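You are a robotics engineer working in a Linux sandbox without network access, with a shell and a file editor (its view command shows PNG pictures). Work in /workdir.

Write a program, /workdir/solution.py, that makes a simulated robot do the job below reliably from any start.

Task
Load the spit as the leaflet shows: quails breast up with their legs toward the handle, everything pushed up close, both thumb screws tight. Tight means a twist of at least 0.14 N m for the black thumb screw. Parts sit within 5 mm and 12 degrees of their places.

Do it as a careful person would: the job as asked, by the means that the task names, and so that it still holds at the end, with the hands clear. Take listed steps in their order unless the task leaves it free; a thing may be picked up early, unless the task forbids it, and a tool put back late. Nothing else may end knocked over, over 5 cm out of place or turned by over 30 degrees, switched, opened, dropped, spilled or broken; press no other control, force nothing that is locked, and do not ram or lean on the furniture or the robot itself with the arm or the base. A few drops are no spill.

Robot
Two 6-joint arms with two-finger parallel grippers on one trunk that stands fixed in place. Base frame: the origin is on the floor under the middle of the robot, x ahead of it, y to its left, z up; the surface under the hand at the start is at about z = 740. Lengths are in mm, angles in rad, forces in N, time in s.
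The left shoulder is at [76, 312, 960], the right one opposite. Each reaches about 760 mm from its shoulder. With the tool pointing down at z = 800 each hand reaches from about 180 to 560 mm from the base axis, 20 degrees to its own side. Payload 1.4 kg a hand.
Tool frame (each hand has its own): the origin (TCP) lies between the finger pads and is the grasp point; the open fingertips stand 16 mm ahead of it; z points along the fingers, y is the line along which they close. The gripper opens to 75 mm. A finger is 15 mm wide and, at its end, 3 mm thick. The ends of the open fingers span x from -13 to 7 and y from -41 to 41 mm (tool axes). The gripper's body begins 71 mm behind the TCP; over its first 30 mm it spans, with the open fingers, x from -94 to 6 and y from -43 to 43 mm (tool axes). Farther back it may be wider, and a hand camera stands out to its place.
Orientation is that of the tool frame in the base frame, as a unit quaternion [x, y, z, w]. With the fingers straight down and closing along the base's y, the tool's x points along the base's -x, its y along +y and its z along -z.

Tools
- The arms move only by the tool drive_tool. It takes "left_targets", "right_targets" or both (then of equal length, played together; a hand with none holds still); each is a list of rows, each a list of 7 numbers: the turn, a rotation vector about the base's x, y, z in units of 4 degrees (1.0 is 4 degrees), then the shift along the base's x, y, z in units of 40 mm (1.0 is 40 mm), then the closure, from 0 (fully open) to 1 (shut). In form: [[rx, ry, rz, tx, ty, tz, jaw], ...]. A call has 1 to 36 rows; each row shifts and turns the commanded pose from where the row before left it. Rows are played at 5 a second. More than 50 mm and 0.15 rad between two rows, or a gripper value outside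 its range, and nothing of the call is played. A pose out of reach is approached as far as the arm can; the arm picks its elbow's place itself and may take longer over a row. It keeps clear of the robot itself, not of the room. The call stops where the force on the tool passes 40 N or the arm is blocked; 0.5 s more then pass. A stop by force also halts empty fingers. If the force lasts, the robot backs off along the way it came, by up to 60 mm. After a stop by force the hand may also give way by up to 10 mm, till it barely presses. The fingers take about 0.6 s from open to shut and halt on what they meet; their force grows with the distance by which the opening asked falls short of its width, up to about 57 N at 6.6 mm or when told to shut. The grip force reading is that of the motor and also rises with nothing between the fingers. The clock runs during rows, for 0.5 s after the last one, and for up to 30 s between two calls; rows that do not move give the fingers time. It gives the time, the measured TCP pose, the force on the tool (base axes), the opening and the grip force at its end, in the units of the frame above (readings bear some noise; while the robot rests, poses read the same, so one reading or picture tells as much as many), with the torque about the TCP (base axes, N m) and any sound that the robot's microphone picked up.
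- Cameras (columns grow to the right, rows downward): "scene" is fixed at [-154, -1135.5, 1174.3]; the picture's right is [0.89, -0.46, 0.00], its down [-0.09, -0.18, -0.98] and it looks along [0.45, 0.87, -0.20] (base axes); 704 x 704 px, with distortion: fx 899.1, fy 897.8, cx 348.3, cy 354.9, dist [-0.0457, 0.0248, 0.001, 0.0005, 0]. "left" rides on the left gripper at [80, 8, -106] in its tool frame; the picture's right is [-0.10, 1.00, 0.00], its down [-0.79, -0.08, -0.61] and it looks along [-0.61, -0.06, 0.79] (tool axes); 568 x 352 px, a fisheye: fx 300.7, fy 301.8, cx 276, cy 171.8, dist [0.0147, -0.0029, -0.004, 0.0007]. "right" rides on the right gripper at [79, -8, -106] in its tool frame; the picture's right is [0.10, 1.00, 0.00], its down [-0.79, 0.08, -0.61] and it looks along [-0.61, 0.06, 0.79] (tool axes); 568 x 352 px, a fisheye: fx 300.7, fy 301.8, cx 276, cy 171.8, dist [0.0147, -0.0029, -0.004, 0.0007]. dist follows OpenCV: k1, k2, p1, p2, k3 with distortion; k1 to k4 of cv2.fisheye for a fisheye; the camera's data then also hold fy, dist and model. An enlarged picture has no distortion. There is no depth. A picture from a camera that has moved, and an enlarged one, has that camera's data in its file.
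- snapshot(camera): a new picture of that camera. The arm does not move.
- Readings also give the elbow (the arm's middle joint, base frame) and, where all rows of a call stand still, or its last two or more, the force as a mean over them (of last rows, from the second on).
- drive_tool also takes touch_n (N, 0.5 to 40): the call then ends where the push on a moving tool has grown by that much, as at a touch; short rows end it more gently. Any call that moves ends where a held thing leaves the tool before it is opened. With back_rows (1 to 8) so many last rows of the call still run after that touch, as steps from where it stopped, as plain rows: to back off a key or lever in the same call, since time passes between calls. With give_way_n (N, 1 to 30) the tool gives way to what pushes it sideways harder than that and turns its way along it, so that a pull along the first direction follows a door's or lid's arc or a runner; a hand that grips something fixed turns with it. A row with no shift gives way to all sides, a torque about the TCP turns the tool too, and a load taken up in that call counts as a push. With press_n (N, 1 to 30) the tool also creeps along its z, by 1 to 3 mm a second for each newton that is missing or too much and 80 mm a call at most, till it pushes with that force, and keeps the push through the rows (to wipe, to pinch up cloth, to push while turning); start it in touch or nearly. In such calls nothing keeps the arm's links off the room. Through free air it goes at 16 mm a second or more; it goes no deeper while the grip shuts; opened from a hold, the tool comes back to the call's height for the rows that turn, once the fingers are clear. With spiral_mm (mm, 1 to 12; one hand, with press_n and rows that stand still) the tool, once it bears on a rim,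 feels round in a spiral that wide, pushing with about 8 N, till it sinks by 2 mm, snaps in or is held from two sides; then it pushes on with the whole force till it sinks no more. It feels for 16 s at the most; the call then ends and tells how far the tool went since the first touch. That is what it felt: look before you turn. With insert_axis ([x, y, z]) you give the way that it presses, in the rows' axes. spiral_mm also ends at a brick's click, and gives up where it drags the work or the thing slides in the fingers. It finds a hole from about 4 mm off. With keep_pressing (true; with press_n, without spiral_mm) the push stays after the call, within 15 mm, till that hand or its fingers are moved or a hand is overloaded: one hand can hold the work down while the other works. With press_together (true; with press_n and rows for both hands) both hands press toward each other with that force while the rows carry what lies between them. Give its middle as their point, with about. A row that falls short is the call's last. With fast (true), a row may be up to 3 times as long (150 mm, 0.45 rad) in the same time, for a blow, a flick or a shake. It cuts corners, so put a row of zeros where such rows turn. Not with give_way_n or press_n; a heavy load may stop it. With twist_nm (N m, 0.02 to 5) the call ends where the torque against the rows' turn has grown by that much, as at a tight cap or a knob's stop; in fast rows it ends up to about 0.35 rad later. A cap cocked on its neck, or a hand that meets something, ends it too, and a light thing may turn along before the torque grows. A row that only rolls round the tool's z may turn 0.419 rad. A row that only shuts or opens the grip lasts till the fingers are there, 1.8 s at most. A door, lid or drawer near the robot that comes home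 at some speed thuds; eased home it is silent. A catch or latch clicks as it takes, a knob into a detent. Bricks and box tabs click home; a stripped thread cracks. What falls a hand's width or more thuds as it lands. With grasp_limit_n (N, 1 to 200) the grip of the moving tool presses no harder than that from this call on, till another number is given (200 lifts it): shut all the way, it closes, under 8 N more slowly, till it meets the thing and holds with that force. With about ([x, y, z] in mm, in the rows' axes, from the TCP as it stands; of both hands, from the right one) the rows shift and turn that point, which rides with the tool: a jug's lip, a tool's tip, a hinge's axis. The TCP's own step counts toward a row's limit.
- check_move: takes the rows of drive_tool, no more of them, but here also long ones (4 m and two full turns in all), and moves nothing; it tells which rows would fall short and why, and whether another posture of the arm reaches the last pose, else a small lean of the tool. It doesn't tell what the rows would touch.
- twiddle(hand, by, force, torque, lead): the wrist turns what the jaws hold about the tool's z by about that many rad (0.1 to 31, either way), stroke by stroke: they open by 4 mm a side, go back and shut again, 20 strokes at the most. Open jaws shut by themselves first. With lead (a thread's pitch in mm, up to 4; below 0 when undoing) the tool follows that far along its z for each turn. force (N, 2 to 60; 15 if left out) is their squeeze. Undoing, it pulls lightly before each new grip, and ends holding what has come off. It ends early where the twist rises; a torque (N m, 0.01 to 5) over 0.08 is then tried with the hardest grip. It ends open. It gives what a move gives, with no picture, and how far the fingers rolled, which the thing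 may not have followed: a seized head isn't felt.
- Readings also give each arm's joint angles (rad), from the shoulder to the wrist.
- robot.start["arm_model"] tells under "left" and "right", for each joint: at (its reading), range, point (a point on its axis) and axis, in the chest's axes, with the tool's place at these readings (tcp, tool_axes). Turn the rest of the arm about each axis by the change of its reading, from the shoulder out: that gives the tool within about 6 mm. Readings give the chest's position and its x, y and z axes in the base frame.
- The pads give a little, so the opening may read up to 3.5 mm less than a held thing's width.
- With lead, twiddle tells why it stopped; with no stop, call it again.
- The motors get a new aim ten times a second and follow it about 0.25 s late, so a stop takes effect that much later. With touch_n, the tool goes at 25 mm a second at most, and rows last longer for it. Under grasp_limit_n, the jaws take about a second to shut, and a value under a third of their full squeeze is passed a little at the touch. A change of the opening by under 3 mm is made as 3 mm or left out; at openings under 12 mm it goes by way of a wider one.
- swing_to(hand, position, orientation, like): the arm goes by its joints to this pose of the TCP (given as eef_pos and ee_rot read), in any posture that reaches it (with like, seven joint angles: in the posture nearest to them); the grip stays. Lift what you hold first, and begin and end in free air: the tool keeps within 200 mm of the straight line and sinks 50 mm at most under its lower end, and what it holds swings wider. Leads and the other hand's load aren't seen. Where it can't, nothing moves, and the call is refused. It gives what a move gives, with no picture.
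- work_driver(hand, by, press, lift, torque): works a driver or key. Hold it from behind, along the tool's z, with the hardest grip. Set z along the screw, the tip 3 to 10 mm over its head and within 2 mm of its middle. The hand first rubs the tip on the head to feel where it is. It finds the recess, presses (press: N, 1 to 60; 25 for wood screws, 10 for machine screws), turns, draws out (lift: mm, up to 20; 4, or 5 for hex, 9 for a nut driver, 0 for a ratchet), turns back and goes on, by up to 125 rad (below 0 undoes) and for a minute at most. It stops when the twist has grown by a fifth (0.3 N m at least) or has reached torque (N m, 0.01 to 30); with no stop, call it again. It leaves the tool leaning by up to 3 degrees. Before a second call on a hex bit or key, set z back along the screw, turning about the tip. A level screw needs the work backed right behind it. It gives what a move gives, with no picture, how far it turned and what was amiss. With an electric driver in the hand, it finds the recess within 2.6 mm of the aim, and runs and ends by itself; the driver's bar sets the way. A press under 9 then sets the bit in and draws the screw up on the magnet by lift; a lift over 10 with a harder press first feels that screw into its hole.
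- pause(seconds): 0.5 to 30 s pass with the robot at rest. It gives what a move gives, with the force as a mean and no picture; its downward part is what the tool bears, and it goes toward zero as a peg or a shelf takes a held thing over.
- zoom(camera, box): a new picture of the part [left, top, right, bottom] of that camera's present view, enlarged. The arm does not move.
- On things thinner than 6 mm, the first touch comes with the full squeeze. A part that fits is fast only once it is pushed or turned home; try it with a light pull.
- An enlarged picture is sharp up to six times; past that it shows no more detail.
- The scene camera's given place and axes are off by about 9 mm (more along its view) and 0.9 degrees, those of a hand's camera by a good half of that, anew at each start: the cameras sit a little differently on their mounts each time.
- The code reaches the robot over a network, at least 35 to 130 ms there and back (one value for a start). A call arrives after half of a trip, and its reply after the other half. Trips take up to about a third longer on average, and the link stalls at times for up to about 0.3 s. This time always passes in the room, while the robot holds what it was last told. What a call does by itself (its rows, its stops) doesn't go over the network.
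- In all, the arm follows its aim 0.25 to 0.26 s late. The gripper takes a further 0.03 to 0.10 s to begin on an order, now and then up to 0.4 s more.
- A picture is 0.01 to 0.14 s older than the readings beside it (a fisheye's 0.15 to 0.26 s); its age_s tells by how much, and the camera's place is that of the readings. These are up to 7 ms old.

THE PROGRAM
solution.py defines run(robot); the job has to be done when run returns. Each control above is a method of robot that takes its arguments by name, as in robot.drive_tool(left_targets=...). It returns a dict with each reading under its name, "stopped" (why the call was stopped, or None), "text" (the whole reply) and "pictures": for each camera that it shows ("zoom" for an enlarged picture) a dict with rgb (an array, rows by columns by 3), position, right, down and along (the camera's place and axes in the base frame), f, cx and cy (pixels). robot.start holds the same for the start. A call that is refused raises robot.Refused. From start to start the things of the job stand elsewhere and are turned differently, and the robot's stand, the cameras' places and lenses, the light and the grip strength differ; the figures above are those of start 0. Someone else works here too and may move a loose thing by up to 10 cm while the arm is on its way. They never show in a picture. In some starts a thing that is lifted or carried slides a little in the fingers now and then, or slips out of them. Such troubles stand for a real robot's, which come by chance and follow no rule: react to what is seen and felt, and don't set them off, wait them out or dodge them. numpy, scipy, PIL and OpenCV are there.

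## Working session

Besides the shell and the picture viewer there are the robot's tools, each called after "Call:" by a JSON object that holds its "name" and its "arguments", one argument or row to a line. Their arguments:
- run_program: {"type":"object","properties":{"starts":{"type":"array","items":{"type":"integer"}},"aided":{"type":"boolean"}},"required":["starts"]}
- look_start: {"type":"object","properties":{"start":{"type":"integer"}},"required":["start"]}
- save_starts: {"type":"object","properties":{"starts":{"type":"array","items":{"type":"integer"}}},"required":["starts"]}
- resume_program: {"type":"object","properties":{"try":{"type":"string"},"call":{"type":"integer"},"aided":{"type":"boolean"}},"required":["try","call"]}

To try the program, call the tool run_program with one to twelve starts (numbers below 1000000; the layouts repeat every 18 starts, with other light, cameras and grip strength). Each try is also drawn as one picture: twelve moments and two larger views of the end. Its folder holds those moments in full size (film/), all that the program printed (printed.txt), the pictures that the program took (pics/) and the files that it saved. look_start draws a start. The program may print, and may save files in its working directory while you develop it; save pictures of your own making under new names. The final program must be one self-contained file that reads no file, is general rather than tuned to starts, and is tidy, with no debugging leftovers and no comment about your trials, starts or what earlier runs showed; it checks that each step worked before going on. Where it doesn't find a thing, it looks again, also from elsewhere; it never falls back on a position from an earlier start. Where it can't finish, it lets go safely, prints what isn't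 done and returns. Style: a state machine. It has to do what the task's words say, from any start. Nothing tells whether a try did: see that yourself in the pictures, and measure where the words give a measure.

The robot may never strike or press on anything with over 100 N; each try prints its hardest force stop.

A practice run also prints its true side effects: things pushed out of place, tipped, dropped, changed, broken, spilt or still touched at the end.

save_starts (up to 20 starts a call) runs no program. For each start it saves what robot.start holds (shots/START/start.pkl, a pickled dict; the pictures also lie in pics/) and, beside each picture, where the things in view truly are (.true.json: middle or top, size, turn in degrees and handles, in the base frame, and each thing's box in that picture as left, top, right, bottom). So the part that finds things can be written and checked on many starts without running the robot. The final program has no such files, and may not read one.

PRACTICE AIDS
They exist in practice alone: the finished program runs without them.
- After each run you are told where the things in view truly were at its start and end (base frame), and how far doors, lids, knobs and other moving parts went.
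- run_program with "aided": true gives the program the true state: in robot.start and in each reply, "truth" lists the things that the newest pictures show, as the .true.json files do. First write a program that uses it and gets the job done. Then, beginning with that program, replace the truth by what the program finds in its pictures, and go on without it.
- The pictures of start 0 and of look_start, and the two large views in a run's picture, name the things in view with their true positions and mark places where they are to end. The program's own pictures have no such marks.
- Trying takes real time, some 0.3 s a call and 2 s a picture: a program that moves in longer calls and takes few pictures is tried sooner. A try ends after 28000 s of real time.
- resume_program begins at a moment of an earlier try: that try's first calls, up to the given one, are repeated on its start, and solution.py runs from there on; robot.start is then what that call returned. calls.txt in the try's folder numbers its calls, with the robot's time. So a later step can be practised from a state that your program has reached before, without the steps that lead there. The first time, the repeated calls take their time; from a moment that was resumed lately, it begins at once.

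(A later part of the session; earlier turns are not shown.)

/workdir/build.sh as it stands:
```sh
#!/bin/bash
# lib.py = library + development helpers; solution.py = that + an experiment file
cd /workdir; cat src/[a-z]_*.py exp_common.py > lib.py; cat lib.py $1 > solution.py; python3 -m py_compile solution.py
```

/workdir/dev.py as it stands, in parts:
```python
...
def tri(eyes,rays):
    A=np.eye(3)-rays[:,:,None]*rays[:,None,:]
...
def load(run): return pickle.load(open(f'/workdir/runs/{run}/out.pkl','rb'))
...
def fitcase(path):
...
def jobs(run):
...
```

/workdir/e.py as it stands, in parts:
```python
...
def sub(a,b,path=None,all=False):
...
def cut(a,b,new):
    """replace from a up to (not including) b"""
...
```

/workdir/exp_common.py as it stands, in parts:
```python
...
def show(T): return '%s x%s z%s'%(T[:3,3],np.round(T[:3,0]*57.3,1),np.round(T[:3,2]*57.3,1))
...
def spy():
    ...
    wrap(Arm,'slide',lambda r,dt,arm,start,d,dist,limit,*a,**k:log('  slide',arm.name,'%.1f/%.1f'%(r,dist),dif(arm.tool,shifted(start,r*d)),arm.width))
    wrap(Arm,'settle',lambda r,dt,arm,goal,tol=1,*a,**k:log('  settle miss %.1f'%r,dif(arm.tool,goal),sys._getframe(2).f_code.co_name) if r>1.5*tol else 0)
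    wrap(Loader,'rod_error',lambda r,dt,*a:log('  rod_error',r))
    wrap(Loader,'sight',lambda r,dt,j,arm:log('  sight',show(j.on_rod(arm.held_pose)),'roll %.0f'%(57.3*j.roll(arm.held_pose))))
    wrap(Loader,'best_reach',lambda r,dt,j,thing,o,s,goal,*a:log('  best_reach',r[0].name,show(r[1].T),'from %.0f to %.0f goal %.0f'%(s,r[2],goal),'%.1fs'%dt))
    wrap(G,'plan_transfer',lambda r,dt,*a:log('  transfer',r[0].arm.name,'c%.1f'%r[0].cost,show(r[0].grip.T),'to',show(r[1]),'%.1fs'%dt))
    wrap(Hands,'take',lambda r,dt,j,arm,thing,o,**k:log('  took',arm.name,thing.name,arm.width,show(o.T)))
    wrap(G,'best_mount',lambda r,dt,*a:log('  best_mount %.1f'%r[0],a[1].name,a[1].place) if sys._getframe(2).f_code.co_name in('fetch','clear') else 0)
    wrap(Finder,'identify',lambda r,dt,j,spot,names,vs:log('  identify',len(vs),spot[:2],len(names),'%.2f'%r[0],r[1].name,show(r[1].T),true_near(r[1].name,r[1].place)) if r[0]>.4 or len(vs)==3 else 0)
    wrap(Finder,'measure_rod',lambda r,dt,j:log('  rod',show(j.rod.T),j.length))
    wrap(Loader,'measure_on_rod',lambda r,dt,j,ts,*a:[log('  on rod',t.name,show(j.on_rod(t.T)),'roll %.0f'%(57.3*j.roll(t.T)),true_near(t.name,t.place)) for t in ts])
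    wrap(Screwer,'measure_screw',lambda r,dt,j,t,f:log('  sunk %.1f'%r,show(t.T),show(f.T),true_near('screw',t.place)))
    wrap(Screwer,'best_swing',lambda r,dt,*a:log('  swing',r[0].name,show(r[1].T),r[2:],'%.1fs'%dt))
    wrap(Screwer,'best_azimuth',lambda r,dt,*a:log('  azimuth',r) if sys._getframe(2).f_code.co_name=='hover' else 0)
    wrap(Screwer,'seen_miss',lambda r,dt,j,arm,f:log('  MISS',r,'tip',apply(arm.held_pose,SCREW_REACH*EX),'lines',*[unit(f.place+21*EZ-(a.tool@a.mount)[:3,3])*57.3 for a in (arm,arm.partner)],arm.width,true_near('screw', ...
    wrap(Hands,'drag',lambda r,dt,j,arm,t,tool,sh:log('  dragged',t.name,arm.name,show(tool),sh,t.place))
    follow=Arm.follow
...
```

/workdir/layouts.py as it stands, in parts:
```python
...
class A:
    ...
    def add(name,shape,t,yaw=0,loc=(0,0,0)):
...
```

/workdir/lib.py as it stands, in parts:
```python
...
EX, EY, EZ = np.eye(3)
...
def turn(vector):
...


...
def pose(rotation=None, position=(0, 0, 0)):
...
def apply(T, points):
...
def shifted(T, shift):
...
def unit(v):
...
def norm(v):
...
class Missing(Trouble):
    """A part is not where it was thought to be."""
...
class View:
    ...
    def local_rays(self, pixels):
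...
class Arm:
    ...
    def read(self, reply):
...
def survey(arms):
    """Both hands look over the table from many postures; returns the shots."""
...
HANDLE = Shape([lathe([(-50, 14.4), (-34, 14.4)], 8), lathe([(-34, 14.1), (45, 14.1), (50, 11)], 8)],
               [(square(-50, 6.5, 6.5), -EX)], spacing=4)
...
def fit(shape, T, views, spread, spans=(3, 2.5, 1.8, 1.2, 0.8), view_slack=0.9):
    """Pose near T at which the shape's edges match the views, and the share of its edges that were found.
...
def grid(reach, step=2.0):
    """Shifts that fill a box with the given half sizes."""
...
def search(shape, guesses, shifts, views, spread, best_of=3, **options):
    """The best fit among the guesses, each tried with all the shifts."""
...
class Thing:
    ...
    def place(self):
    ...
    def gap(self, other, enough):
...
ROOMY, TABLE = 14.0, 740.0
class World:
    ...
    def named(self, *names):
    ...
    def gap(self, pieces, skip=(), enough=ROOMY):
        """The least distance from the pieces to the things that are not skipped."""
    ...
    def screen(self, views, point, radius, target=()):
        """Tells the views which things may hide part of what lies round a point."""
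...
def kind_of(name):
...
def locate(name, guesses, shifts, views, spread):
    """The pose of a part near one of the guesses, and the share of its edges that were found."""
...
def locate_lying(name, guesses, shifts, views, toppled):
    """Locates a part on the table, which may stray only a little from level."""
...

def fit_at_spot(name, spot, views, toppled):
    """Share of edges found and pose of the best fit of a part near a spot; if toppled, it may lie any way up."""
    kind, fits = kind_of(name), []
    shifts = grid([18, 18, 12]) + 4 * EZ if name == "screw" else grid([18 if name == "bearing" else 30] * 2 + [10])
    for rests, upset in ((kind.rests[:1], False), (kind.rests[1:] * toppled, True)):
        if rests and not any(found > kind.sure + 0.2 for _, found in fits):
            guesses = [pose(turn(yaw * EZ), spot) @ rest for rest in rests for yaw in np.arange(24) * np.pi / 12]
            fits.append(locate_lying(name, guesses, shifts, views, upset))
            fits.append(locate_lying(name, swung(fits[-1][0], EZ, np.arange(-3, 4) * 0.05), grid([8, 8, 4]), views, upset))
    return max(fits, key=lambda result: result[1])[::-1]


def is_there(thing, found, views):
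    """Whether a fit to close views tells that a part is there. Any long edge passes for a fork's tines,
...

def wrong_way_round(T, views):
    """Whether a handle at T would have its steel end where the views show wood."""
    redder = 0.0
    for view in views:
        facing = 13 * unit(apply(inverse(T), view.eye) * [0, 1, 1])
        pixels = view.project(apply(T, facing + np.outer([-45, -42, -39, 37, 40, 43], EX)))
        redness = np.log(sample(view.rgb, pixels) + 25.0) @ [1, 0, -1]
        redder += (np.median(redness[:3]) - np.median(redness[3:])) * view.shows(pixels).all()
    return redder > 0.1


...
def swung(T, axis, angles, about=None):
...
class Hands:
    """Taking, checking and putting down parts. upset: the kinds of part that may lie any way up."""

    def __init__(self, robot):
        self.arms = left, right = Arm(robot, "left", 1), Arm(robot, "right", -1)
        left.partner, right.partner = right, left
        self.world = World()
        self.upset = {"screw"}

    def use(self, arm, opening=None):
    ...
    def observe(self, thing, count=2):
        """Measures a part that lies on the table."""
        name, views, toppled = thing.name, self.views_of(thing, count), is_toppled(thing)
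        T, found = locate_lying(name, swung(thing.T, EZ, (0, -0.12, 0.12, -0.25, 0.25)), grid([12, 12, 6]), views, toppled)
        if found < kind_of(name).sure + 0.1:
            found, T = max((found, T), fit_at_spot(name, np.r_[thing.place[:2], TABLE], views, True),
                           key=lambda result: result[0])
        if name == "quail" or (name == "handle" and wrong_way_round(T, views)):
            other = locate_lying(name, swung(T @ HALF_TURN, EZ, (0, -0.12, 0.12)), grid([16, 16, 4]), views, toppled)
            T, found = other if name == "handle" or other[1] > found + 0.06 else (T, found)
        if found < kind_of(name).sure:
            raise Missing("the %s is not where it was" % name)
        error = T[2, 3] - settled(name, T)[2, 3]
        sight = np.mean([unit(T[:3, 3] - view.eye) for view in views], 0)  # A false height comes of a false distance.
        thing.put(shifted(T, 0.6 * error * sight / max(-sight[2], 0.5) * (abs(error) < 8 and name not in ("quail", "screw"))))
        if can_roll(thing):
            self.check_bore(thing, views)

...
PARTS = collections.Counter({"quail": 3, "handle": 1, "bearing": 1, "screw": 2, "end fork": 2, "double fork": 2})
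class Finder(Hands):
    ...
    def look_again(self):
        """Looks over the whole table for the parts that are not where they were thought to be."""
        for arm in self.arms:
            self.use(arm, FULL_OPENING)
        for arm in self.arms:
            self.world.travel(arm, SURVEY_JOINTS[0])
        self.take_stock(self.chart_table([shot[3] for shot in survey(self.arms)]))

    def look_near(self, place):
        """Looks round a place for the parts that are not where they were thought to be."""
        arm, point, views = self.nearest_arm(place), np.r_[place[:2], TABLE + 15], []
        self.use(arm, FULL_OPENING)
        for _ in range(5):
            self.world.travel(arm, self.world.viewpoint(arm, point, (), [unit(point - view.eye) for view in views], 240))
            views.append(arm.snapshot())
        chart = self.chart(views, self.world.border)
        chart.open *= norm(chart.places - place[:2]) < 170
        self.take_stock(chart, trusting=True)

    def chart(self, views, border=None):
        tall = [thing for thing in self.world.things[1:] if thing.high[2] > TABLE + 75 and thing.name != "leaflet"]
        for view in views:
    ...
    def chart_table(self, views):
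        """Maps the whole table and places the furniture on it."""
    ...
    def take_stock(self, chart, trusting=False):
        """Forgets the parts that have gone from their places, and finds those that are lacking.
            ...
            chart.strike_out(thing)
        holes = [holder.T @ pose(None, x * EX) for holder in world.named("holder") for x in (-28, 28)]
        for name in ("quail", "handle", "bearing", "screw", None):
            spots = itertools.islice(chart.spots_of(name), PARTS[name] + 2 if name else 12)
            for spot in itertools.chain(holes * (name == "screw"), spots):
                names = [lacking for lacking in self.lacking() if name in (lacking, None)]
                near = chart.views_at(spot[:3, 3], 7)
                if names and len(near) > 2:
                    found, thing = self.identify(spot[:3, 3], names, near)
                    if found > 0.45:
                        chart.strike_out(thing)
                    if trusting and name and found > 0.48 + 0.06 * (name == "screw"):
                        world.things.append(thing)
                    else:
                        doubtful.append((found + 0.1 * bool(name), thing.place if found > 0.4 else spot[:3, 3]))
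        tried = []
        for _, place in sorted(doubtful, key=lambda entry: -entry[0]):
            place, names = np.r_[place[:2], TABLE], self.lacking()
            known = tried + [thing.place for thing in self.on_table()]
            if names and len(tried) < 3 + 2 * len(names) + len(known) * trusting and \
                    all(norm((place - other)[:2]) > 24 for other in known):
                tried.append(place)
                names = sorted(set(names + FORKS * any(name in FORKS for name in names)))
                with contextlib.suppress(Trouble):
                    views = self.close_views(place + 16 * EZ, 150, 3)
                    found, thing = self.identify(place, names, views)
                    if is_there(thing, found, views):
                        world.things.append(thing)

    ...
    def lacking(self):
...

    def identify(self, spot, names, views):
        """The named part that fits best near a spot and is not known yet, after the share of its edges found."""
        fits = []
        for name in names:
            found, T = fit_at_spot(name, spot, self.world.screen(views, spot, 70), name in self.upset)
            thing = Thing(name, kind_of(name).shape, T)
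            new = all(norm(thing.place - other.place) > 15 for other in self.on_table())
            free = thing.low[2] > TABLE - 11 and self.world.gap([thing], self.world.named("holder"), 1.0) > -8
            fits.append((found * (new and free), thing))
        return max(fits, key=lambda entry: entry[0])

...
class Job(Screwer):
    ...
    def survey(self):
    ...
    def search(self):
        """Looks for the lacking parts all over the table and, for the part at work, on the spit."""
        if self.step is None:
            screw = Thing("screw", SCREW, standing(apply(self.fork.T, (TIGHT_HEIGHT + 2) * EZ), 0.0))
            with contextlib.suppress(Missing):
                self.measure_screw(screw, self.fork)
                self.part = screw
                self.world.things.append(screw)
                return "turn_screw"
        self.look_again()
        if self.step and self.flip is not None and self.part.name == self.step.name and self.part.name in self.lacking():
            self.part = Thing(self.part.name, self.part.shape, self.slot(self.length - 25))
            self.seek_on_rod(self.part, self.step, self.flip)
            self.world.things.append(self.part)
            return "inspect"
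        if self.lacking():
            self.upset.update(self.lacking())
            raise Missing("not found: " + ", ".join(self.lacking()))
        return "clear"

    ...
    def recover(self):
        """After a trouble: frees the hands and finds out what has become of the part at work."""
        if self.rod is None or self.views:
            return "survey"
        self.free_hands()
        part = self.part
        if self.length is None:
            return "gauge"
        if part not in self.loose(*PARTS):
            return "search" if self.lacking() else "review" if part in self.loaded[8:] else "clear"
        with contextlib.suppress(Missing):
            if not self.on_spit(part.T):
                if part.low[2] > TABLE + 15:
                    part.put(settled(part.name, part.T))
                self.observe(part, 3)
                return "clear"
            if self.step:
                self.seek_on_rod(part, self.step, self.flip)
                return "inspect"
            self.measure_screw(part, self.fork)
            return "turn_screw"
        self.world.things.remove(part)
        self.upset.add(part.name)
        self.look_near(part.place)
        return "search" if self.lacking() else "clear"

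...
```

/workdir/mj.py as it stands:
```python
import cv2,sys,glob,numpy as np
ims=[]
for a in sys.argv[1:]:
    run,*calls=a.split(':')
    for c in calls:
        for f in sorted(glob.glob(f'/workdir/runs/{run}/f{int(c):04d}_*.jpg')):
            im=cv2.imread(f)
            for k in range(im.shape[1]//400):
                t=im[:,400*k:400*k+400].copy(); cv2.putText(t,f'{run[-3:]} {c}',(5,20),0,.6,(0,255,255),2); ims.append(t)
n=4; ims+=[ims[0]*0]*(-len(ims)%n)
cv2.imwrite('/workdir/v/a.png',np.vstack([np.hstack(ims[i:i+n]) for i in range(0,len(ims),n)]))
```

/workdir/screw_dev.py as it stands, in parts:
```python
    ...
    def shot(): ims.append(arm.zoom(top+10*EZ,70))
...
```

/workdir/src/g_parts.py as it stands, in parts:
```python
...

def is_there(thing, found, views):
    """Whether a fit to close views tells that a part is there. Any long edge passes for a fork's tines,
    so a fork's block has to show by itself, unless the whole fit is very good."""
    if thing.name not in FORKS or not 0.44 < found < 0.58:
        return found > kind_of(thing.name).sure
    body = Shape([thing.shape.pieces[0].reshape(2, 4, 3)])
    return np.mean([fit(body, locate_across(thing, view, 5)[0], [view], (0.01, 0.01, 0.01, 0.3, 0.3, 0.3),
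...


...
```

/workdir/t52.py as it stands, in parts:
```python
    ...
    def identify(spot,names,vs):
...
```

```bash
cd /workdir && cat > ed28.py <<'EOF'
from e import *
cut('def fit_at_spot(name, spot, views, toppled):','def wrong_way_round','''def leaning_poses(name):
    """Poses of a part that has one end on the table and leans on something."""
    kind, poses = kind_of(name), []
    for rest, pitch in itertools.product(kind.rests[:2], np.r_[1:7, -6:0] * np.pi / 12):
        T = pose(turn(pitch * EY) @ rest[:3, :3])
        if all(T[2, :3] @ (other @ alike)[2, :3] < 0.99 for other in poses + kind.rests for alike in kind.alike):
            poses.append(shifted(T, -apply(T, kind.shape.corners)[:, 2].min() * EZ))
    return poses


def fit_at_spot(name, spot, views, upset):
    """Share of edges found and pose of the best fit of a part near a spot.

    If upset is 1 the part may lie any way up; from 2 on it may also lean, which takes a clearer fit."""
    kind, fits = kind_of(name), []
    shifts = grid([18, 18, 12]) + 4 * EZ if name == "screw" else grid([18 if name == "bearing" else 30] * 2 + [10])
    for level in range(min(upset, 2) + 1):
        if not any(found > kind.sure + 0.2 for found, _ in fits):
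            rests = leaning_poses(name) if level == 2 else kind.rests[1:] if level else kind.rests[:1]
            guesses = [pose(turn(yaw * EZ), spot) @ rest for rest in rests for yaw in np.arange(24) * np.pi / 12]
            rough = locate_lying(name, guesses, shifts, views, level > 0)
            fine = locate_lying(name, swung(rough[0], EZ, np.arange(-3, 4) * 0.05), grid([8, 8, 4]), views, level > 0)
            fits += [(found - 0.08 * (level == 2), T) for T, found in (rough, fine)]
    return max(fits, key=lambda result: result[0])


''')
sub('''fit_at_spot(name, np.r_[thing.place[:2], TABLE], views, True)''','''fit_at_spot(name, np.r_[thing.place[:2], TABLE], views, 1)''')
sub('''upset: the kinds of part that may lie any way up."""''','''upset: for each kind of part, how oddly it may lie."""''')
sub('''self.upset = {"screw"}''','''self.upset = collections.Counter(["screw"])''')
sub('''self.world.screen(views, spot, 70), name in self.upset)''','''self.world.screen(views, spot, 70), min(self.upset[name], oddest))''')
sub('''    def identify(self, spot, names, views):''','''    def identify(self, spot, names, views, oddest):''')
sub('''self.identify(spot[:3, 3], names, near)''','''self.identify(spot[:3, 3], names, near, 1)''')
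sub('''self.identify(place, names, views)''','''self.identify(place, names, views, 2)''')
sub('''self.world.gap([thing], self.world.named("holder"), 1.0) > -8
''','''self.world.gap([thing], self.world.named("holder"), 1.0) > -8
''')
sub('''            self.upset.update(self.lacking())
            raise Missing("not found''','''            raise Missing("not found''')
sub('''        self.take_stock(self.chart_table([shot[3] for shot in survey(self.arms)]))
''','''        self.take_stock(self.chart_table([shot[3] for shot in survey(self.arms)]))
        self.upset.update(self.lacking())
''')
sub('''        self.take_stock(chart, trusting=True)

    def chart(''','''        self.take_stock(chart, trusting=True)
        self.upset.update(self.lacking())

    def chart(''')
sub('''        self.upset.add(part.name)''','''        self.upset[part.name] = 1''')
EOF
python ed28.py && sed -i "s/lambda r,dt,j,spot,names,vs:log('  identify'/lambda r,dt,j,spot,names,vs,o:log('  identify'/" exp_common.py && grep -n "upset\|identify" mock.py t52.py exp_common.py exp9.py | cut -c1-160
cat > t71.py <<'EOF'
from dev import *
J=jobs('055_start50'); j=J[max(c for c in J if c<=1020)][0]; j.upset=collections.Counter({n:2 for n in PARTS})
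names=sys.argv[1].split(',')
for f in sorted(glob.glob('runs/055_start50/f[12]*_fit_at_spot_do.pkl'))[int(sys.argv[2])::int(sys.argv[3])]:
    D=fitcase(f)
    if len(D['views'])!=3: continue
    vs=D['views']; spot=tri(np.array([v.eye for v in vs]),np.array([v.T[:3,:3]@v.local_rays(v.size/2) for v in vs]))[0]; spot[2]=TABLE
    t=time.time(); s,th=j.identify(spot,names,vs,2)
    print(f[17:22],spot[:2],th.name,'now %.2f'%(s),is_there(th,s,vs),show(th.T),'gap %.0f'%j.world.gap([th],(),10.),'%.1fs'%(time.time()-t),flush=True)
EOF
./build.sh exp9.py; (timeout 560 python t71.py "end fork,double fork" 0 1 > m1.txt 2>&1 & timeout 560 python t71.py "handle,quail" 0 1 > m2.txt 2>&1; wait); grep -h True m1.txt m2.txt; wc -l m1.txt m2.txt; tail -n 3 m2.txt
```

```text
t52.py:7:    job=Finder.__new__(Finder); job.upset={'screw'}; job.world=World(); job.rod=Thing('rod',ROD,S); job.world.things+=[Thing('stand',STAND,S),job.rod]
t52.py:12:    job.close_views=close; idf=job.identify
t52.py:13:    def identify(spot,names,vs):
t52.py:19:    job.identify=identify
exp_common.py:102:    wrap(Finder,'identify',lambda r,dt,j,spot,names,vs,o:log('  identify',len(vs),spot[:2],len(names),'%.2f'%r[0],r[1].name,show(r[1].T),true_
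    print(f[17:22],spot[:2],th.name,'now %.2f'%(s),is_there(th,s,vs),show(th.T),'gap %.0f'%j.world.gap([th],(),10.),'%.1fs'%(time.time()-t),flush=True)
    print(f[17:22],spot[:2],th.name,'now %.2f'%(s),is_there(th,s,vs),show(th.T),'gap %.0f'%j.world.gap([th],(),10.),'%.1fs'%(time.time()-t),flush=True)
  5 m1.txt
  5 m2.txt
 10 total
    print(f[17:22],spot[:2],th.name,'now %.2f'%(s),is_there(th,s,vs),show(th.T),'gap %.0f'%j.world.gap([th],(),10.),'%.1fs'%(time.time()-t),flush=True)
                                                   ^^^^^^^^
NameError: name 'is_there' is not defined
```

```bash
cd /workdir && cat > ed29.py <<'EOF'
from e import *
s=open('old/src_055/g_parts.py').read(); t=s[s.index('def is_there'):s.index('def wrong_way_round')]
sub('def wrong_way_round',t+'def wrong_way_round')
EOF
python ed29.py; ./build.sh exp9.py; (timeout 560 python t71.py "end fork,double fork" 0 1 > m1.txt 2>&1 & timeout 560 python t71.py "handle,quail" 0 1 > m2.txt 2>&1; wait); grep -h True m1.txt m2.txt; wc -l m1.txt m2.txt; tail -n 3 m2.txt
```

```text
f1138 [ 572.4 -154.6] double fork now 0.51 True [ 571.  -168.3  779.8] x[-17.9  -0.6 -54.4] z[-54.3  -3.   17.9] gap -1 10.9s
f1285 [ 603.3 -156. ] double fork now 0.63 True [ 571.1 -168.8  780. ] x[-18.   -0.7 -54.4] z[-54.3  -2.6  18. ] gap -1 9.8s
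f1294 [ 562.4 -165.7] double fork now 0.53 True [ 571.6 -168.   778.4] x[-19.1  -1.2 -54. ] z[-54.   -2.5  19.1] gap -2 10.8s
f1588 [ 599.1 -156.7] double fork now 0.62 True [ 570.4 -168.7  780.8] x[-18.4  -0.7 -54.3] z[-54.2  -2.5  18.4] gap -0 10.0s
f1730 [ 605.3 -156.3] double fork now 0.61 True [ 571.  -168.7  779.5] x[-17.4  -1.2 -54.6] z[-54.5  -2.9  17.5] gap -0 10.1s
f1739 [ 568.6 -157.6] double fork now 0.59 True [ 571.1 -168.3  780. ] x[-18.   -1.6 -54.4] z[-54.3  -2.5  18. ] gap -1 11.5s
f1892 [ 599.7 -157.6] double fork now 0.55 True [ 570.3 -169.1  780.3] x[-17.8  -1.  -54.4] z[-54.4  -3.1  17.8] gap -0 10.3s
f1901 [ 570.9 -154.4] double fork now 0.61 True [ 571.2 -169.2  780.3] x[-18.   -0.7 -54.4] z[-54.3  -2.7  18. ] gap -1 12.2s
f2042 [ 578.6 -163.4] double fork now 0.57 True [ 570.3 -168.1  778.9] x[-17.7  -0.9 -54.5] z[-54.4  -2.7  17.7] gap 0 12.3s
f2178 [ 598.6 -160.3] double fork now 0.50 True [ 572.2 -169.5  780.3] x[-17.8  -1.  -54.5] z[-54.2  -5.   17.8] gap -2 12.2s
f1566 [553.7 285.5] handle now 0.35 True [552.2 288.3 747.8] x[ -0.1 -57.3  -0.2] z[-1.4 -0.2 57.3] gap -6 22.5s
  39 m1.txt
  26 m2.txt
  65 total
f1892 [ 599.7 -157.6] quail now 0.19 False [ 597.  -163.4  771.4] x[-12.7  55.4   7.4] z[ 51.7  14.5 -20. ] gap 10 19.9s
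f1901 [ 570.9 -154.4] quail now 0.18 False [ 584.1 -140.3  777.3] x[ 7.9 56.7 -1.3] z[54.4 -7.2 16.6] gap 6 22.1s
f2023 [552.4 288.9] handle now 0.30 False [550.9 286.9 749.5] x[ -0.1 -57.3  -0.1] z[-1.1 -0.1 57.3] gap -7 21.6s
```

```bash
cd /workdir && for s in 71 66 54 67 51 81 38 40 44 47 52; do echo == $s; grep "TROUBLE\|!! " runs/055_start$s/log.txt | grep -v "torque grew" | sed "s/\['_run_module_as_main', '_run_code', '<module>', //" | cut -c1-170; grep STATE runs/055_start$s/log.txt | awk '{print $3}' | sort | uniq -c | awk '{printf "%s:%s ",$2,$1}'; echo; done
```

```text
== 71
advance:12 change_hands:3 clear:14 close_up:4 fetch:12 find_parts:1 finish:1 gauge:1 inspect:14 mount:9 push:8 review:1 search:1 set_screw:2 survey:1 turn_screw:3 
== 66
 218 !! drive_tool {'stopped': 'stopped in row 5 (right hand): the held thing left the tool; the commanded pose is now the measured one'}
 219 TROUBLE Missing the bearing has slipped out of the right hand ['mount', 'thread', 'go', 'travel', 'followed', 'follow']
 233 TROUBLE Missing the bearing is not where it was 'recover', 'observe']
 579 !! drive_tool {'stopped': 'stopped in row 6 (right hand): the held thing left the tool; the commanded pose is now the measured one'}
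 580 TROUBLE Missing the double fork has slipped out of the right hand ['mount', 'thread', 'go', 'travel', 'followed', 'follow']
 594 TROUBLE Missing the double fork is not where it was 'recover', 'observe']
 651 !! drive_tool {'right hand out of reach, approached as far as the arm can': "row 1 (row 1: the arm can't take that pose from this posture; short by 0.0 mm and 0.052 
1660 !! drive_tool {'right hand out of reach, approached as far as the arm can': 'row 1 (row 1: the arm is stretched; short by 0.0 mm and 0.052 rad)'}
1709 !! drive_tool {'right hand out of reach, approached as far as the arm can': 'row 1 (row 1: the arm is stretched; short by 0.0 mm and 0.052 rad)'}
1718 !! drive_tool {'right hand out of reach, approached as far as the arm can': 'row 1 (row 1: the arm is stretched; short by 0.0 mm and 0.052 rad)'}
1748 !! drive_tool {'right hand out of reach, approached as far as the arm can': "row 1 (row 1: the arm can't take that pose from this posture; short by 0.0 mm and 0.052 
1789 !! drive_tool {'right hand out of reach, approached as far as the arm can': "row 1 (row 1: the arm can't take that pose from this posture; short by 0.0 mm and 0.052 
1878 !! drive_tool {'right hand out of reach, approached as far as the arm can': "row 1 (row 1: the arm can't take that pose from this posture; short by 0.0 mm and 0.052 
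advance:16 change_hands:7 clear:12 close_up:3 fetch:14 find_parts:1 finish:1 gauge:1 inspect:12 mount:11 push:5 recover:2 review:1 set_screw:2 survey:1 turn_screw:3 
== 54
 451 !! drive_tool {'stopped': 'stopped in row 11 (right hand): the held thing left the tool; the commanded pose is now the measured one', 'heard': 'thud'}
 452 TROUBLE Missing the quail has slipped out of the right hand ['mount', 'thread', 'go', 'travel', 'followed', 'follow']
1083 !! drive_tool {'stopped': 'stopped in row 6 (right hand): the held thing left the tool; the commanded pose is now the measured one'}
1084 TROUBLE Missing the handle has slipped out of the right hand ['fetch', 'lift', 'withdraw', 'glide_toward', 'glide', 'followed', 'follow']
1225 TROUBLE Trouble the handle does not go onto the rod 'mount', 'thread']
advance:14 change_hands:5 clear:15 close_up:3 fetch:15 find_parts:1 finish:1 gauge:1 inspect:12 mount:11 push:5 recover:3 review:1 set_screw:2 survey:1 turn_screw:3 
== 67
advance:20 change_hands:11 clear:10 close_up:3 fetch:12 find_parts:1 finish:1 gauge:1 inspect:18 mount:9 push:5 review:1 set_screw:2 survey:1 turn_screw:3 
== 51
1310 !! drive_tool {'right hand out of reach, approached as far as the arm can': "row 1 (row 1: the arm can't take that pose from this posture; short by 0.0 mm and 0.052 
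1316 !! drive_tool {'right hand out of reach, approached as far as the arm can': "row 1 (row 1: the arm can't take that pose from this posture; short by 0.0 mm and 0.052 
1343 !! drive_tool {'right hand out of reach, approached as far as the arm can': "row 1 (row 1: the arm can't take that pose from this posture; short by 0.0 mm and 0.052 
advance:13 change_hands:4 clear:10 close_up:2 fetch:12 find_parts:1 finish:1 gauge:1 inspect:13 mount:9 push:6 review:1 set_screw:2 survey:1 turn_screw:2 
== 81
1114 TROUBLE Trouble the right hand finds no place to look from ['<module>', 'fetch', 'observe', 'check_bore', 'close_views', 'viewpoint']
advance:12 back_off:1 change_hands:3 clear:11 close_up:2 fetch:12 find_parts:1 finish:1 gauge:1 inspect:18 mount:9 push:10 review:1 set_screw:2 survey:1 turn_screw:2 
== 38
1712 TROUBLE Missing the handle is not seen on the rod 'close_up', 'measure_on_rod']
advance:16 change_hands:7 clear:9 close_up:6 fetch:12 find_parts:1 finish:1 gauge:1 inspect:14 mount:9 push:5 recover:1 review:1 set_screw:2 survey:1 turn_screw:3 
== 40
1304 !! drive_tool {'stopped': 'stopped in row 19 (left hand): the held thing left the tool; the commanded pose is now the measured one'}
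advance:14 change_hands:5 clear:10 close_up:2 fetch:12 find_parts:1 finish:1 gauge:1 inspect:15 mount:9 push:7 review:1 set_screw:2 survey:1 turn_screw:2 
== 44
 165 TROUBLE Trouble the fingers did not get hold of the double fork ['clear', 'transfer', 'lift', 'take', 'failure']
 222 TROUBLE Missing the bearing is not where it was 'fetch', 'observe']
 232 TROUBLE Missing the bearing is not where it was 'recover', 'observe']
advance:18 back_off:1 change_hands:9 clear:12 close_up:3 fetch:13 find_parts:1 finish:1 gauge:1 inspect:18 mount:9 push:6 recover:2 review:1 search:1 set_screw:2 survey:1 turn_screw:3 
== 47
 437 TROUBLE Trouble the quail sits askew in the fingers 'fetch']
 440 !! drive_tool {'stopped': 'stopped in row 5 (right hand): the held thing left the tool; the commanded pose is now the measured one'}
 441 TROUBLE Missing the quail has slipped out of the right hand ['recover', 'free_hands', 'put_down', 'go', 'travel', 'followed', 'follow']
1225 !! drive_tool {'stopped': 'stopped in row 6 (left hand): the held thing left the tool; the commanded pose is now the measured one'}
1226 TROUBLE Missing the screw has slipped out of the left hand ['fetch', 'transfer', 'lift', 'withdraw', 'glide_toward', 'glide', 'followed', 'follow']
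1457 !! drive_tool {'stopped': 'stopped in row 13 (left hand): the held thing left the tool; the commanded pose is now the measured one'}
advance:16 change_hands:7 clear:13 close_up:2 fetch:14 find_parts:1 finish:1 gauge:1 inspect:15 mount:9 push:5 recover:3 review:1 set_screw:2 survey:1 turn_screw:2 
== 52
advance:13 change_hands:4 clear:11 close_up:3 fetch:12 find_parts:1 finish:1 gauge:1 inspect:14 mount:9 push:7 review:1 search:1 set_screw:2 survey:1 turn_screw:2 
```

```bash
cd /workdir && ./S 055 38 1560 1811 170 "seen_miss\|check_hold\|<genexpr>" | grep -v "stroke\|settle" ; grep -h "observe handle" runs/05[045]*/log.txt | awk '{print $4}' | sort -n | awk '{a[NR]=$1} END{for(i=1;i<=25;i++) printf "%s ",a[i]; print "...",a[int(NR/2)],NR}'
```

```text
1683 !! drive_tool {'stopped': 'stopped in row 17 (right hand): the torque grew by the amount asked'}
1692 !! drive_tool {'stopped': 'stopped in row 10 (right hand): the torque grew by the amount asked'}
1705   measure_screw screw 0.76 [587.2 -78.3 865.0] y-169.2 r[-0.0 0.2 -0.3] d[0.2 -0.1 1.6] TRUE [590, -80, 852] y-102 t0
1705   measure_screw end fork 0.70 [587.3 -78.5 818.6] y87.7 r[0.1 -0.3 -1.1] d[-0.2 1.3 0.2] TRUE [591, -62, 824] y87 t0
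1705   sunk 8.6 [587.2 -78.3 865.0] x[-0.9 -0.2 -57.3] z[-47.6 -31.9 0.8] [587.3 -78.5 818.6] x[2.3 57.3 0.2] z[0.4 -0.3 57.3] TRUE [590, -80, 852] y-102 t0
1706 STATE close_up screw
1712 TROUBLE Missing the handle is not seen on the rod 'close_up', 'measure_on_rod']
1713 STATE recover screw
1723   measure_screw screw 0.84 [587.3 -78.1 863.8] y-152.8 r[0.0 -1.1 0.1] d[1.2 -0.1 -0.3] TRUE [590, -80, 852] y-102 t0
1723   measure_screw end fork 0.59 [588.1 -78.6 817.8] y87.8 r[-0.6 -0.1 0.1] d[-0.1 -0.8 -0.9] TRUE [591, -62, 824] y87 t0
1723   sunk 9.0 [587.3 -78.1 863.8] x[-1.7 -0.9 -57.3] z[-47.6 -31.9 1.9] [588.1 -78.6 817.8] x[2.2 57.3 0.3] z[-0.2 -0.3 57.3] TRUE [590, -80, 852] y-102 t0
1724 STATE turn_screw screw
1733   measure_screw screw 0.80 [587.4 -78.4 864.8] y-173.9 r[-0.0 1.0 -0.3] d[-1.1 0.3 0.2] TRUE [590, -80, 852] y-102 t0
1733   measure_screw end fork 0.67 [587.4 -78.6 818.6] y87.5 r[0.5 -0.3 -0.3] d[-0.2 0.7 0.9] TRUE [591, -62, 824] y87 t0
1733   sunk 8.8 [587.4 -78.4 864.8] x[-1.0 -0.1 -57.3] z[-47.6 -31.9 0.9] [587.4 -78.6 818.6] x[2.5 57.2 0.5] z[0.3 -0.6 57.3] TRUE [590, -80, 852] y-102 t0
1733   swing right [-6.8 0.0 8.6] x[44.9 -0.0 35.6] z[35.6 0.0 -44.9] (np.float64(-4.908738521234052), np.float64(-6.872233929727672)) 0.2s
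1742 !! drive_tool {'stopped': 'stopped in row 5 (right hand): the torque grew by the amount asked'}
1758 !! drive_tool {'stopped': 'stopped in row 8 (right hand): the torque grew by the amount asked'}
1771   measure_screw screw 0.83 [587.7 -77.5 864.1] y-152.1 r[-0.0 -0.6 0.3] d[0.7 -0.6 -0.8] TRUE [590, -79, 852] y-103 t0
1771   measure_screw end fork 0.72 [587.6 -77.9 818.2] y87.5 r[-1.0 0.1 -0.1] d[-0.0 -0.2 -0.4] TRUE [591, -62, 824] y87 t0
1771   sunk 9.1 [587.7 -77.5 864.1] x[-1.4 -0.7 -57.3] z[-47.6 -31.9 1.5] [587.6 -77.9 818.2] x[2.5 57.2 0.5] z[-0.6 -0.4 57.3] TRUE [590, -79, 852] y-103 t0
1772 STATE close_up screw
1778   on rod handle [434.7 0.2 0.2] x[57.2 -2.9 0.1] z[-0.1 0.3 57.3] roll -0 TRUE [590, -144, 819] y-91 t90
1784   on rod end fork [369.0 -0.1 -0.1] x[-57.2 2.8 -0.1] z[-0.2 -1.1 57.3] roll -1 TRUE [591, -62, 824] y87 t0
1784   best_reach right [56.7 -9.1 11.2] x[-0.0 -49.1 -29.5] z[-12.5 28.7 -48.0] from 443 to 421 goal 421 0.0s
1798   slide right 18.8/21.7 r[-0.9 0.4 -0.3] d[-1.3 -1.2 -2.3] 0.0
1800 STATE close_up screw
1807   on rod handle [429.6 0.3 0.2] x[57.3 -0.1 -0.5] z[0.5 0.9 57.3] roll -1 TRUE [590, -140, 819] y-90 t90
1808 STATE fetch screw
1808 STATE finish screw
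1811 SPENT 2888 172.783737571 {'swing_to': array([36.0, 16.0, 798.9]), 'pause': array([280.0, 178.0, 67654.0]), 'snapshot': array([52.0, 57.8, 0.0]), 'drive_tool': array(
0.01 0.06 0.09 0.09 0.12 0.13 0.22 0.24 0.31 0.32 0.36 0.38 0.41 0.42 0.48 0.48 0.49 0.49 0.50 0.50 0.51 0.51 0.53 0.54 0.57 ... 0.69 121
```

```bash
cd /workdir && grep "fit_on_rod handle" runs/05[045]*/log.txt | awk '{print $5,$1,$2}' | sort -n | head -12; timeout 100 python mj.py 055_start38:1712:1778 054_start21:1780
```

```text
[484.4 runs/050_start22/log.txt:1176 fit_on_rod
[484.5 runs/050_start22/log.txt:1543 fit_on_rod
[484.5 runs/050_start22/log.txt:1792 fit_on_rod
[484.8 runs/054_start33/log.txt:1119 fit_on_rod
[484.8 runs/055_start40/log.txt:1086 fit_on_rod
[484.8 runs/055_start40/log.txt:1332 fit_on_rod
[484.9 runs/054_start33/log.txt:1329 fit_on_rod
[484.9 runs/055_start40/log.txt:1582 fit_on_rod
[485.0 runs/054_start33/log.txt:1549 fit_on_rod
[485.8 runs/055_start51/log.txt:1374 fit_on_rod
[486.1 runs/054_start19/log.txt:1199 fit_on_rod
[486.1 runs/055_start51/log.txt:1163 fit_on_rod
```

View /workdir/v/a.png

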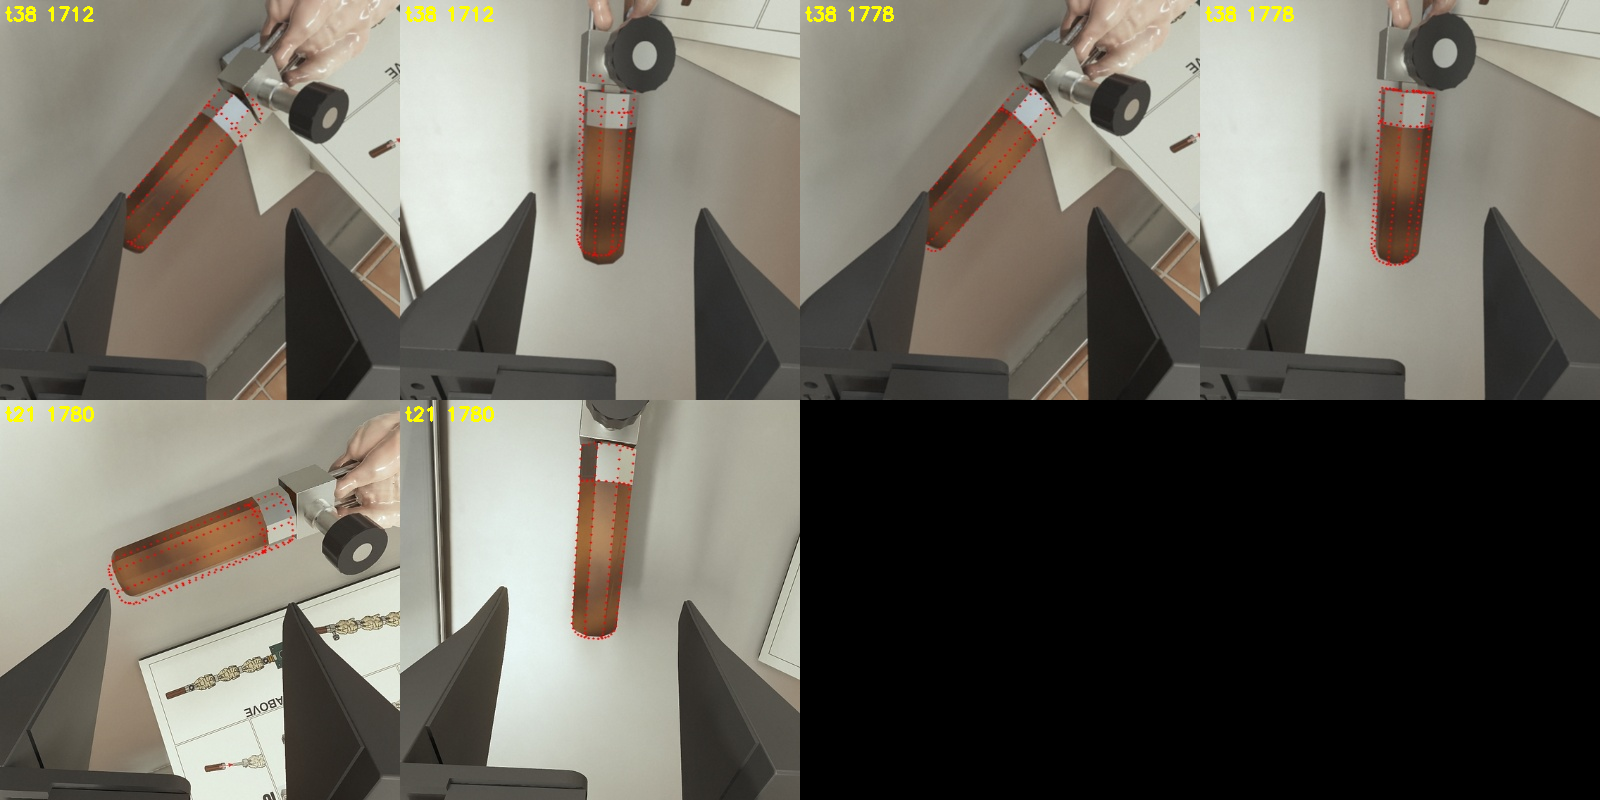

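```bash
cd /workdir && cat > t72.py <<'EOF'
from dev import *
import re
rows=[]; key=sys.argv[1]
for f in sorted(glob.glob('runs/05[045]_*/f*_fit_on_rod_%s.pkl'%key)):
    D=fitcase(f)
    if not D['truth'] or len(D['views'])!=2: continue
    if key=='en' and D['guesses'][0][1,0]<0: continue
    t=np.array(re.search(r'\[(.*?)\]',D['truth']).group(1).split(','),float); G=D['guesses'][0]; along=G[:3,0]; reach=norm(D['shifts']).max(); es=[]
    name=D['name']; sh=kind_of(name).shape
    for v in D['views']:
        across=unit(np.cross(v.eye-G[:3,3],along)); shifts=grid([reach,6,0],1.0)@[along,across,EZ]
        T,s=locate(name,D['guesses'],shifts,[v],(0.05,0.02,0.05,3,3,3))
        e=across*(across@(T[:3,3]-G[:3,3]))*(s>.35); es.append(across@e); v.T=shifted(v.T,-e)
    T,s=locate(name,D['guesses'],D['shifts'],D['views'],D['spread'])
    off=17.5*(key=='en')
    rows.append((D['f'],s,D['T'][1,3]+off-t[1],T[1,3]+off-t[1],*es,f[5:22]))
for r in sorted(rows)[:22]: print(*['%.2f'%x for x in r[:-1]],r[-1])
a=np.array([r[:-1] for r in rows]); print(len(a),a.mean(0)*10,a.std(0)*10,a.min(0)*10,a.max(0)*10)
print([ (r[-1],round(r[2],1),round(r[3],1)) for r in rows if abs(r[2]-r[3])>1.2])
EOF
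timeout 500 python t72.py ha & timeout 500 python t72.py en > m1.txt; wait; cat m1.txt
```

```text
0.33 0.50 6.98 8.47 -0.05 2.18 055_start38/f1712
0.34 0.68 -1.36 0.85 -3.16 0.27 054_start21/f1780
0.35 0.70 0.41 0.05 -2.70 0.06 054_start41/f1672
0.37 0.70 -1.03 1.07 1.33 2.15 055_start38/f1366
0.37 0.68 0.93 0.84 3.60 0.05 054_start48/f2188
0.38 0.69 -0.59 -0.16 3.29 0.66 054_start48/f1919
0.38 0.68 0.46 0.63 2.90 0.99 050_start30/f1569
0.41 0.70 -0.88 0.87 2.63 -0.10 055_start66/f1499
0.42 0.67 17.23 1.26 0.97 2.72 055_start38/f1425
0.42 0.73 18.32 1.86 0.37 2.63 055_start38/f1135
0.45 0.72 -0.27 1.77 0.72 2.87 055_start38/f1394
0.49 0.54 0.40 17.48 0.41 2.16 055_start38/f1778
0.53 0.82 -0.94 -0.84 -1.91 2.40 054_start36/f2440
0.54 0.55 3.31 3.31 0.58 1.39 054_start32/f1854
0.54 0.79 1.52 1.67 1.64 2.59 050_start20/f1080
0.55 0.79 2.15 2.29 1.71 2.70 050_start20/f1101
0.55 0.77 -2.30 -2.30 -0.35 2.30 050_start26/f2420
0.60 0.62 -0.16 -0.11 2.72 0.54 055_start66/f1895
0.62 0.66 3.24 3.21 -0.14 1.19 050_start29/f2100
0.64 0.63 0.37 0.35 0.03 -0.28 054_start48/f1553
0.64 0.64 -3.94 -1.48 2.50 1.40 054_start32/f1527
0.64 0.65 3.11 3.10 -0.09 0.28 055_start47/f1713
133 [ 7.2  7.6 -2.8 -1.3  2.8  8.5] [ 1.3  0.7 28.  25.2 11.5  9.2] [  3.3   5.  -50.6 -50.6 -31.6 -15. ] [  8.6   8.6 183.2 174.8  36.   28.7]
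[('050_start31/f1202', np.float64(-3.1), np.float64(-1.3)), ('054_start21/f1780', np.float64(-1.4), np.float64(0.8)), ('054_start32/f1527', np.float64(-3.9), np.float64(-1.5)), ('054_start42/f1712', np.float64(-0.6), np.float64(1.8)), ('054_start49/f2637', np.float64(-4.8), np.float64(11.5)), ('055_start38/f1135', np.float64(18.3), np.float64(1.9)), ('055_start38/f1366', np.float64(-1.0), np.float64(1.1)), ('055_start38/f1394', np.float64(-0.3), np.float64(1.8)), ('055_start38/f1425', np.float64(17.2), np.float64(1.3)), ('055_start38/f1712', np.float64(7.0), np.float64(8.5)), ('055_start38/f1778', np.float64(0.4), np.float64(17.5)), ('055_start66/f1499', np.float64(-0.9), np.float64(0.9))]
0.37 0.42 2.72 -0.82 0.25 0.07 054_start36/f2371
0.38 0.38 -1.33 -1.38 0.37 -0.05 054_start36/f2338
0.38 0.38 -1.07 -1.11 0.20 0.04 054_start36/f2355
0.40 0.48 4.25 2.37 0.63 0.57 050_start26/f1067
0.42 0.47 2.32 2.87 -0.05 -1.45 054_start33/f1053
0.45 0.64 4.40 3.93 0.64 1.80 050_start30/f1251
0.48 0.47 0.18 0.17 0.08 -0.42 054_start33/f1070
0.50 0.50 0.22 0.24 0.18 -0.00 054_start36/f2387
0.52 0.50 2.06 2.09 -0.09 -0.57 050_start28/f1172
0.54 0.55 0.60 0.61 0.06 -0.28 055_start54/f1062
0.54 0.53 0.18 1.47 0.06 -0.84 055_start38/f1020
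0.55 0.55 -1.49 -1.49 -0.27 -0.91 050_start23/f1218
0.55 0.59 -3.63 -3.64 0.49 0.98 054_start49/f1878
0.58 0.78 0.32 0.06 2.65 1.39 050_start30/f1877
0.58 0.56 -1.03 -1.06 0.51 0.22 054_start36/f2363
0.58 0.59 -0.99 -1.07 0.11 0.38 054_start36/f2347
0.59 0.63 2.85 2.89 0.10 -0.22 055_start44/f1306
0.60 0.52 1.89 2.83 0.51 0.02 054_start32/f1196
0.60 0.62 1.72 1.68 0.64 0.39 050_start26/f1084
0.61 0.65 3.89 3.78 -0.18 0.45 054_start48/f1406
0.61 0.60 1.46 1.57 0.04 -0.28 054_start63/f1234
0.62 0.62 0.48 0.50 0.02 -0.33 050_start45/f1554
63 [ 6.5  6.7  4.2  3.6  0.9 -0.8] [ 1.2  1.2 18.9 18.6  6.5  6.9] [  3.7   3.8 -49.9 -50.6 -16.8 -19.7] [ 8.5  8.7 44.  39.3 26.5 18. ]
[('050_start26/f1067', np.float64(4.2), np.float64(2.4)), ('054_start36/f2371', np.float64(2.7), np.float64(-0.8)), ('055_start38/f1020', np.float64(0.2), np.float64(1.5))]
```

```bash
cd /workdir && cat > t73.py <<'EOF'
from dev import *
import re
rows=[]
for f in sorted(glob.glob('runs/05[045]_*/f*_fit_on_rod_ha.pkl')+glob.glob('runs/04[89]_*/f*_fit_on_rod_ha.pkl'))[int(sys.argv[1])::2]:
    D=fitcase(f)
    if not D['truth'] or len(D['views'])!=2: continue
    t=np.array(re.search(r'\[(.*?)\]',D['truth']).group(1).split(','),float); G=D['guesses'][0]; along=G[:3,0]; reach=norm(D['shifts']).max(); es=[]
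    t0=time.time()
    for v in D['views']:
        across=unit(np.cross(v.eye-G[:3,3],along)); guesses=[shifted(G,d*along) for d in np.arange(-reach,reach+1,4)]
        T,s=search(HANDLE,guesses,grid([2,5,0],1.0)@[along,across,EZ],[v],(0.05,0.02,0.05,3,2,2),len(guesses),view_slack=0.05)
        es.append((s,T[1,3]-t[1]))
    (a,da),(b,db)=es
    rows.append((min(a,b),a,b,D['f'],D['T'][1,3]-t[1],(da+db)/2,da-db,time.time()-t0,f[5:22]))
pickle.dump(rows,open('o%s.pkl'%sys.argv[1],'wb'))
EOF
timeout 500 python t73.py 0 & timeout 500 python t73.py 1; wait; python - <<'EOF'
import pickle,numpy as np
rows=sum([pickle.load(open('/workdir/o%d.pkl'%k,'rb')) for k in (0,1)],[])
for r in sorted(rows)[:12]: print(*['%.2f'%x for x in r[:-1]],r[-1])
print()
for r in rows:
    if abs(r[4]-r[5])>1.5 or abs(r[6])>3 or abs(r[5])>4.5: print(*['%.2f'%x for x in r[:-1]],r[-1])
a=np.array([r[:-1] for r in rows]); print(len(a),a.mean(0).round(2),a.std(0).round(2))
import collections
by=collections.defaultdict(list)
for r in rows: by[r[-1].split('/')[0]].append(r[4:6])
print('within-run range',np.sort([np.ptp(v,0) for v in by.values()],0)[-8:].T.round(1),np.median([np.ptp(v,0) for v in by.values()],0))
EOF
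```

```text
0.58 0.58 0.75 0.66 -2.60 -2.85 0.82 0.36 049_start13/f1773
0.60 0.60 0.85 0.68 -1.53 -1.82 -1.05 0.32 054_start33/f1549
0.61 0.61 0.66 0.65 0.28 0.08 0.56 0.39 055_start51/f1374
0.61 0.66 0.61 0.59 -0.11 -0.33 0.17 0.31 048_start2/f1778_
0.62 0.62 0.79 0.69 -1.77 -2.01 0.05 0.36 055_start40/f1582
0.63 0.63 0.85 0.65 -0.78 -0.85 1.45 0.37 054_start21/f1847
0.64 0.64 0.72 0.62 -0.18 -0.26 0.04 0.35 048_start2/f1959_
0.64 0.73 0.64 0.61 0.70 0.56 -0.34 0.29 048_start2/f1207_
0.64 0.72 0.64 0.53 -0.18 -0.38 1.36 0.34 048_start2/f2048_
0.65 0.65 0.68 0.60 0.11 -0.09 0.33 0.33 048_start2/f1883_
0.66 0.66 0.81 0.67 0.96 0.60 -1.26 0.31 048_start10/f2002
0.66 0.66 0.82 0.66 -0.07 -1.36 1.67 0.37 050_start28/f2481

0.81 0.81 0.83 0.35 16.57 -0.92 2.41 0.43 049_start1/f1574_
0.84 0.84 0.85 0.62 3.24 1.62 1.87 0.38 050_start29/f2100
0.70 0.81 0.70 0.76 -2.90 3.97 -14.17 0.29 054_start41/f1158
0.78 0.78 0.83 0.35 0.41 -2.92 5.11 0.37 054_start41/f1672
0.79 0.79 0.80 0.64 0.37 -1.47 -3.35 0.34 054_start48/f1553
0.82 0.83 0.82 0.69 -4.76 -5.13 -0.69 0.35 054_start49/f2247
0.70 0.84 0.70 0.69 -4.80 -5.15 -0.58 0.38 054_start49/f2637
0.78 0.82 0.78 0.37 -1.03 0.63 0.98 0.36 055_start38/f1366
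0.80 0.80 0.81 0.42 17.23 0.59 1.36 0.36 055_start38/f1425
0.77 0.77 0.82 0.64 3.11 1.17 2.97 0.32 055_start47/f1713
0.75 0.79 0.75 0.81 -0.80 7.56 -16.86 0.37 048_start27/f1667
0.75 0.75 0.76 0.54 3.31 0.93 3.98 0.42 054_start32/f1854
0.78 0.78 0.79 0.80 -4.85 -5.06 0.84 0.30 054_start41/f1392
0.78 0.80 0.78 0.82 -0.20 7.49 -16.19 0.31 054_start42/f1199
0.84 0.84 0.85 0.77 -4.20 -4.60 0.00 0.35 054_start49/f1974
0.77 0.85 0.77 0.76 -5.06 -5.42 -0.16 0.40 054_start49/f2513
0.77 0.81 0.77 0.75 -4.79 -5.10 -0.48 0.38 054_start49/f2719
0.82 0.82 0.85 0.42 18.32 1.15 1.06 0.38 055_start38/f1135
0.73 0.85 0.73 0.33 6.98 0.62 1.98 0.40 055_start38/f1712
207 [ 0.78  0.79  0.81  0.72 -0.29 -0.82  0.15  0.34] [0.05 0.06 0.05 0.12 2.64 1.62 2.19 0.04]
within-run range [[ 2.8  3.1  3.1  4.2  5.3  7.2 18.  19.4]
 [ 1.9  2.   2.7  2.8  4.   8.5  8.9  9. ]] [1.27456522 1.08376386]
```

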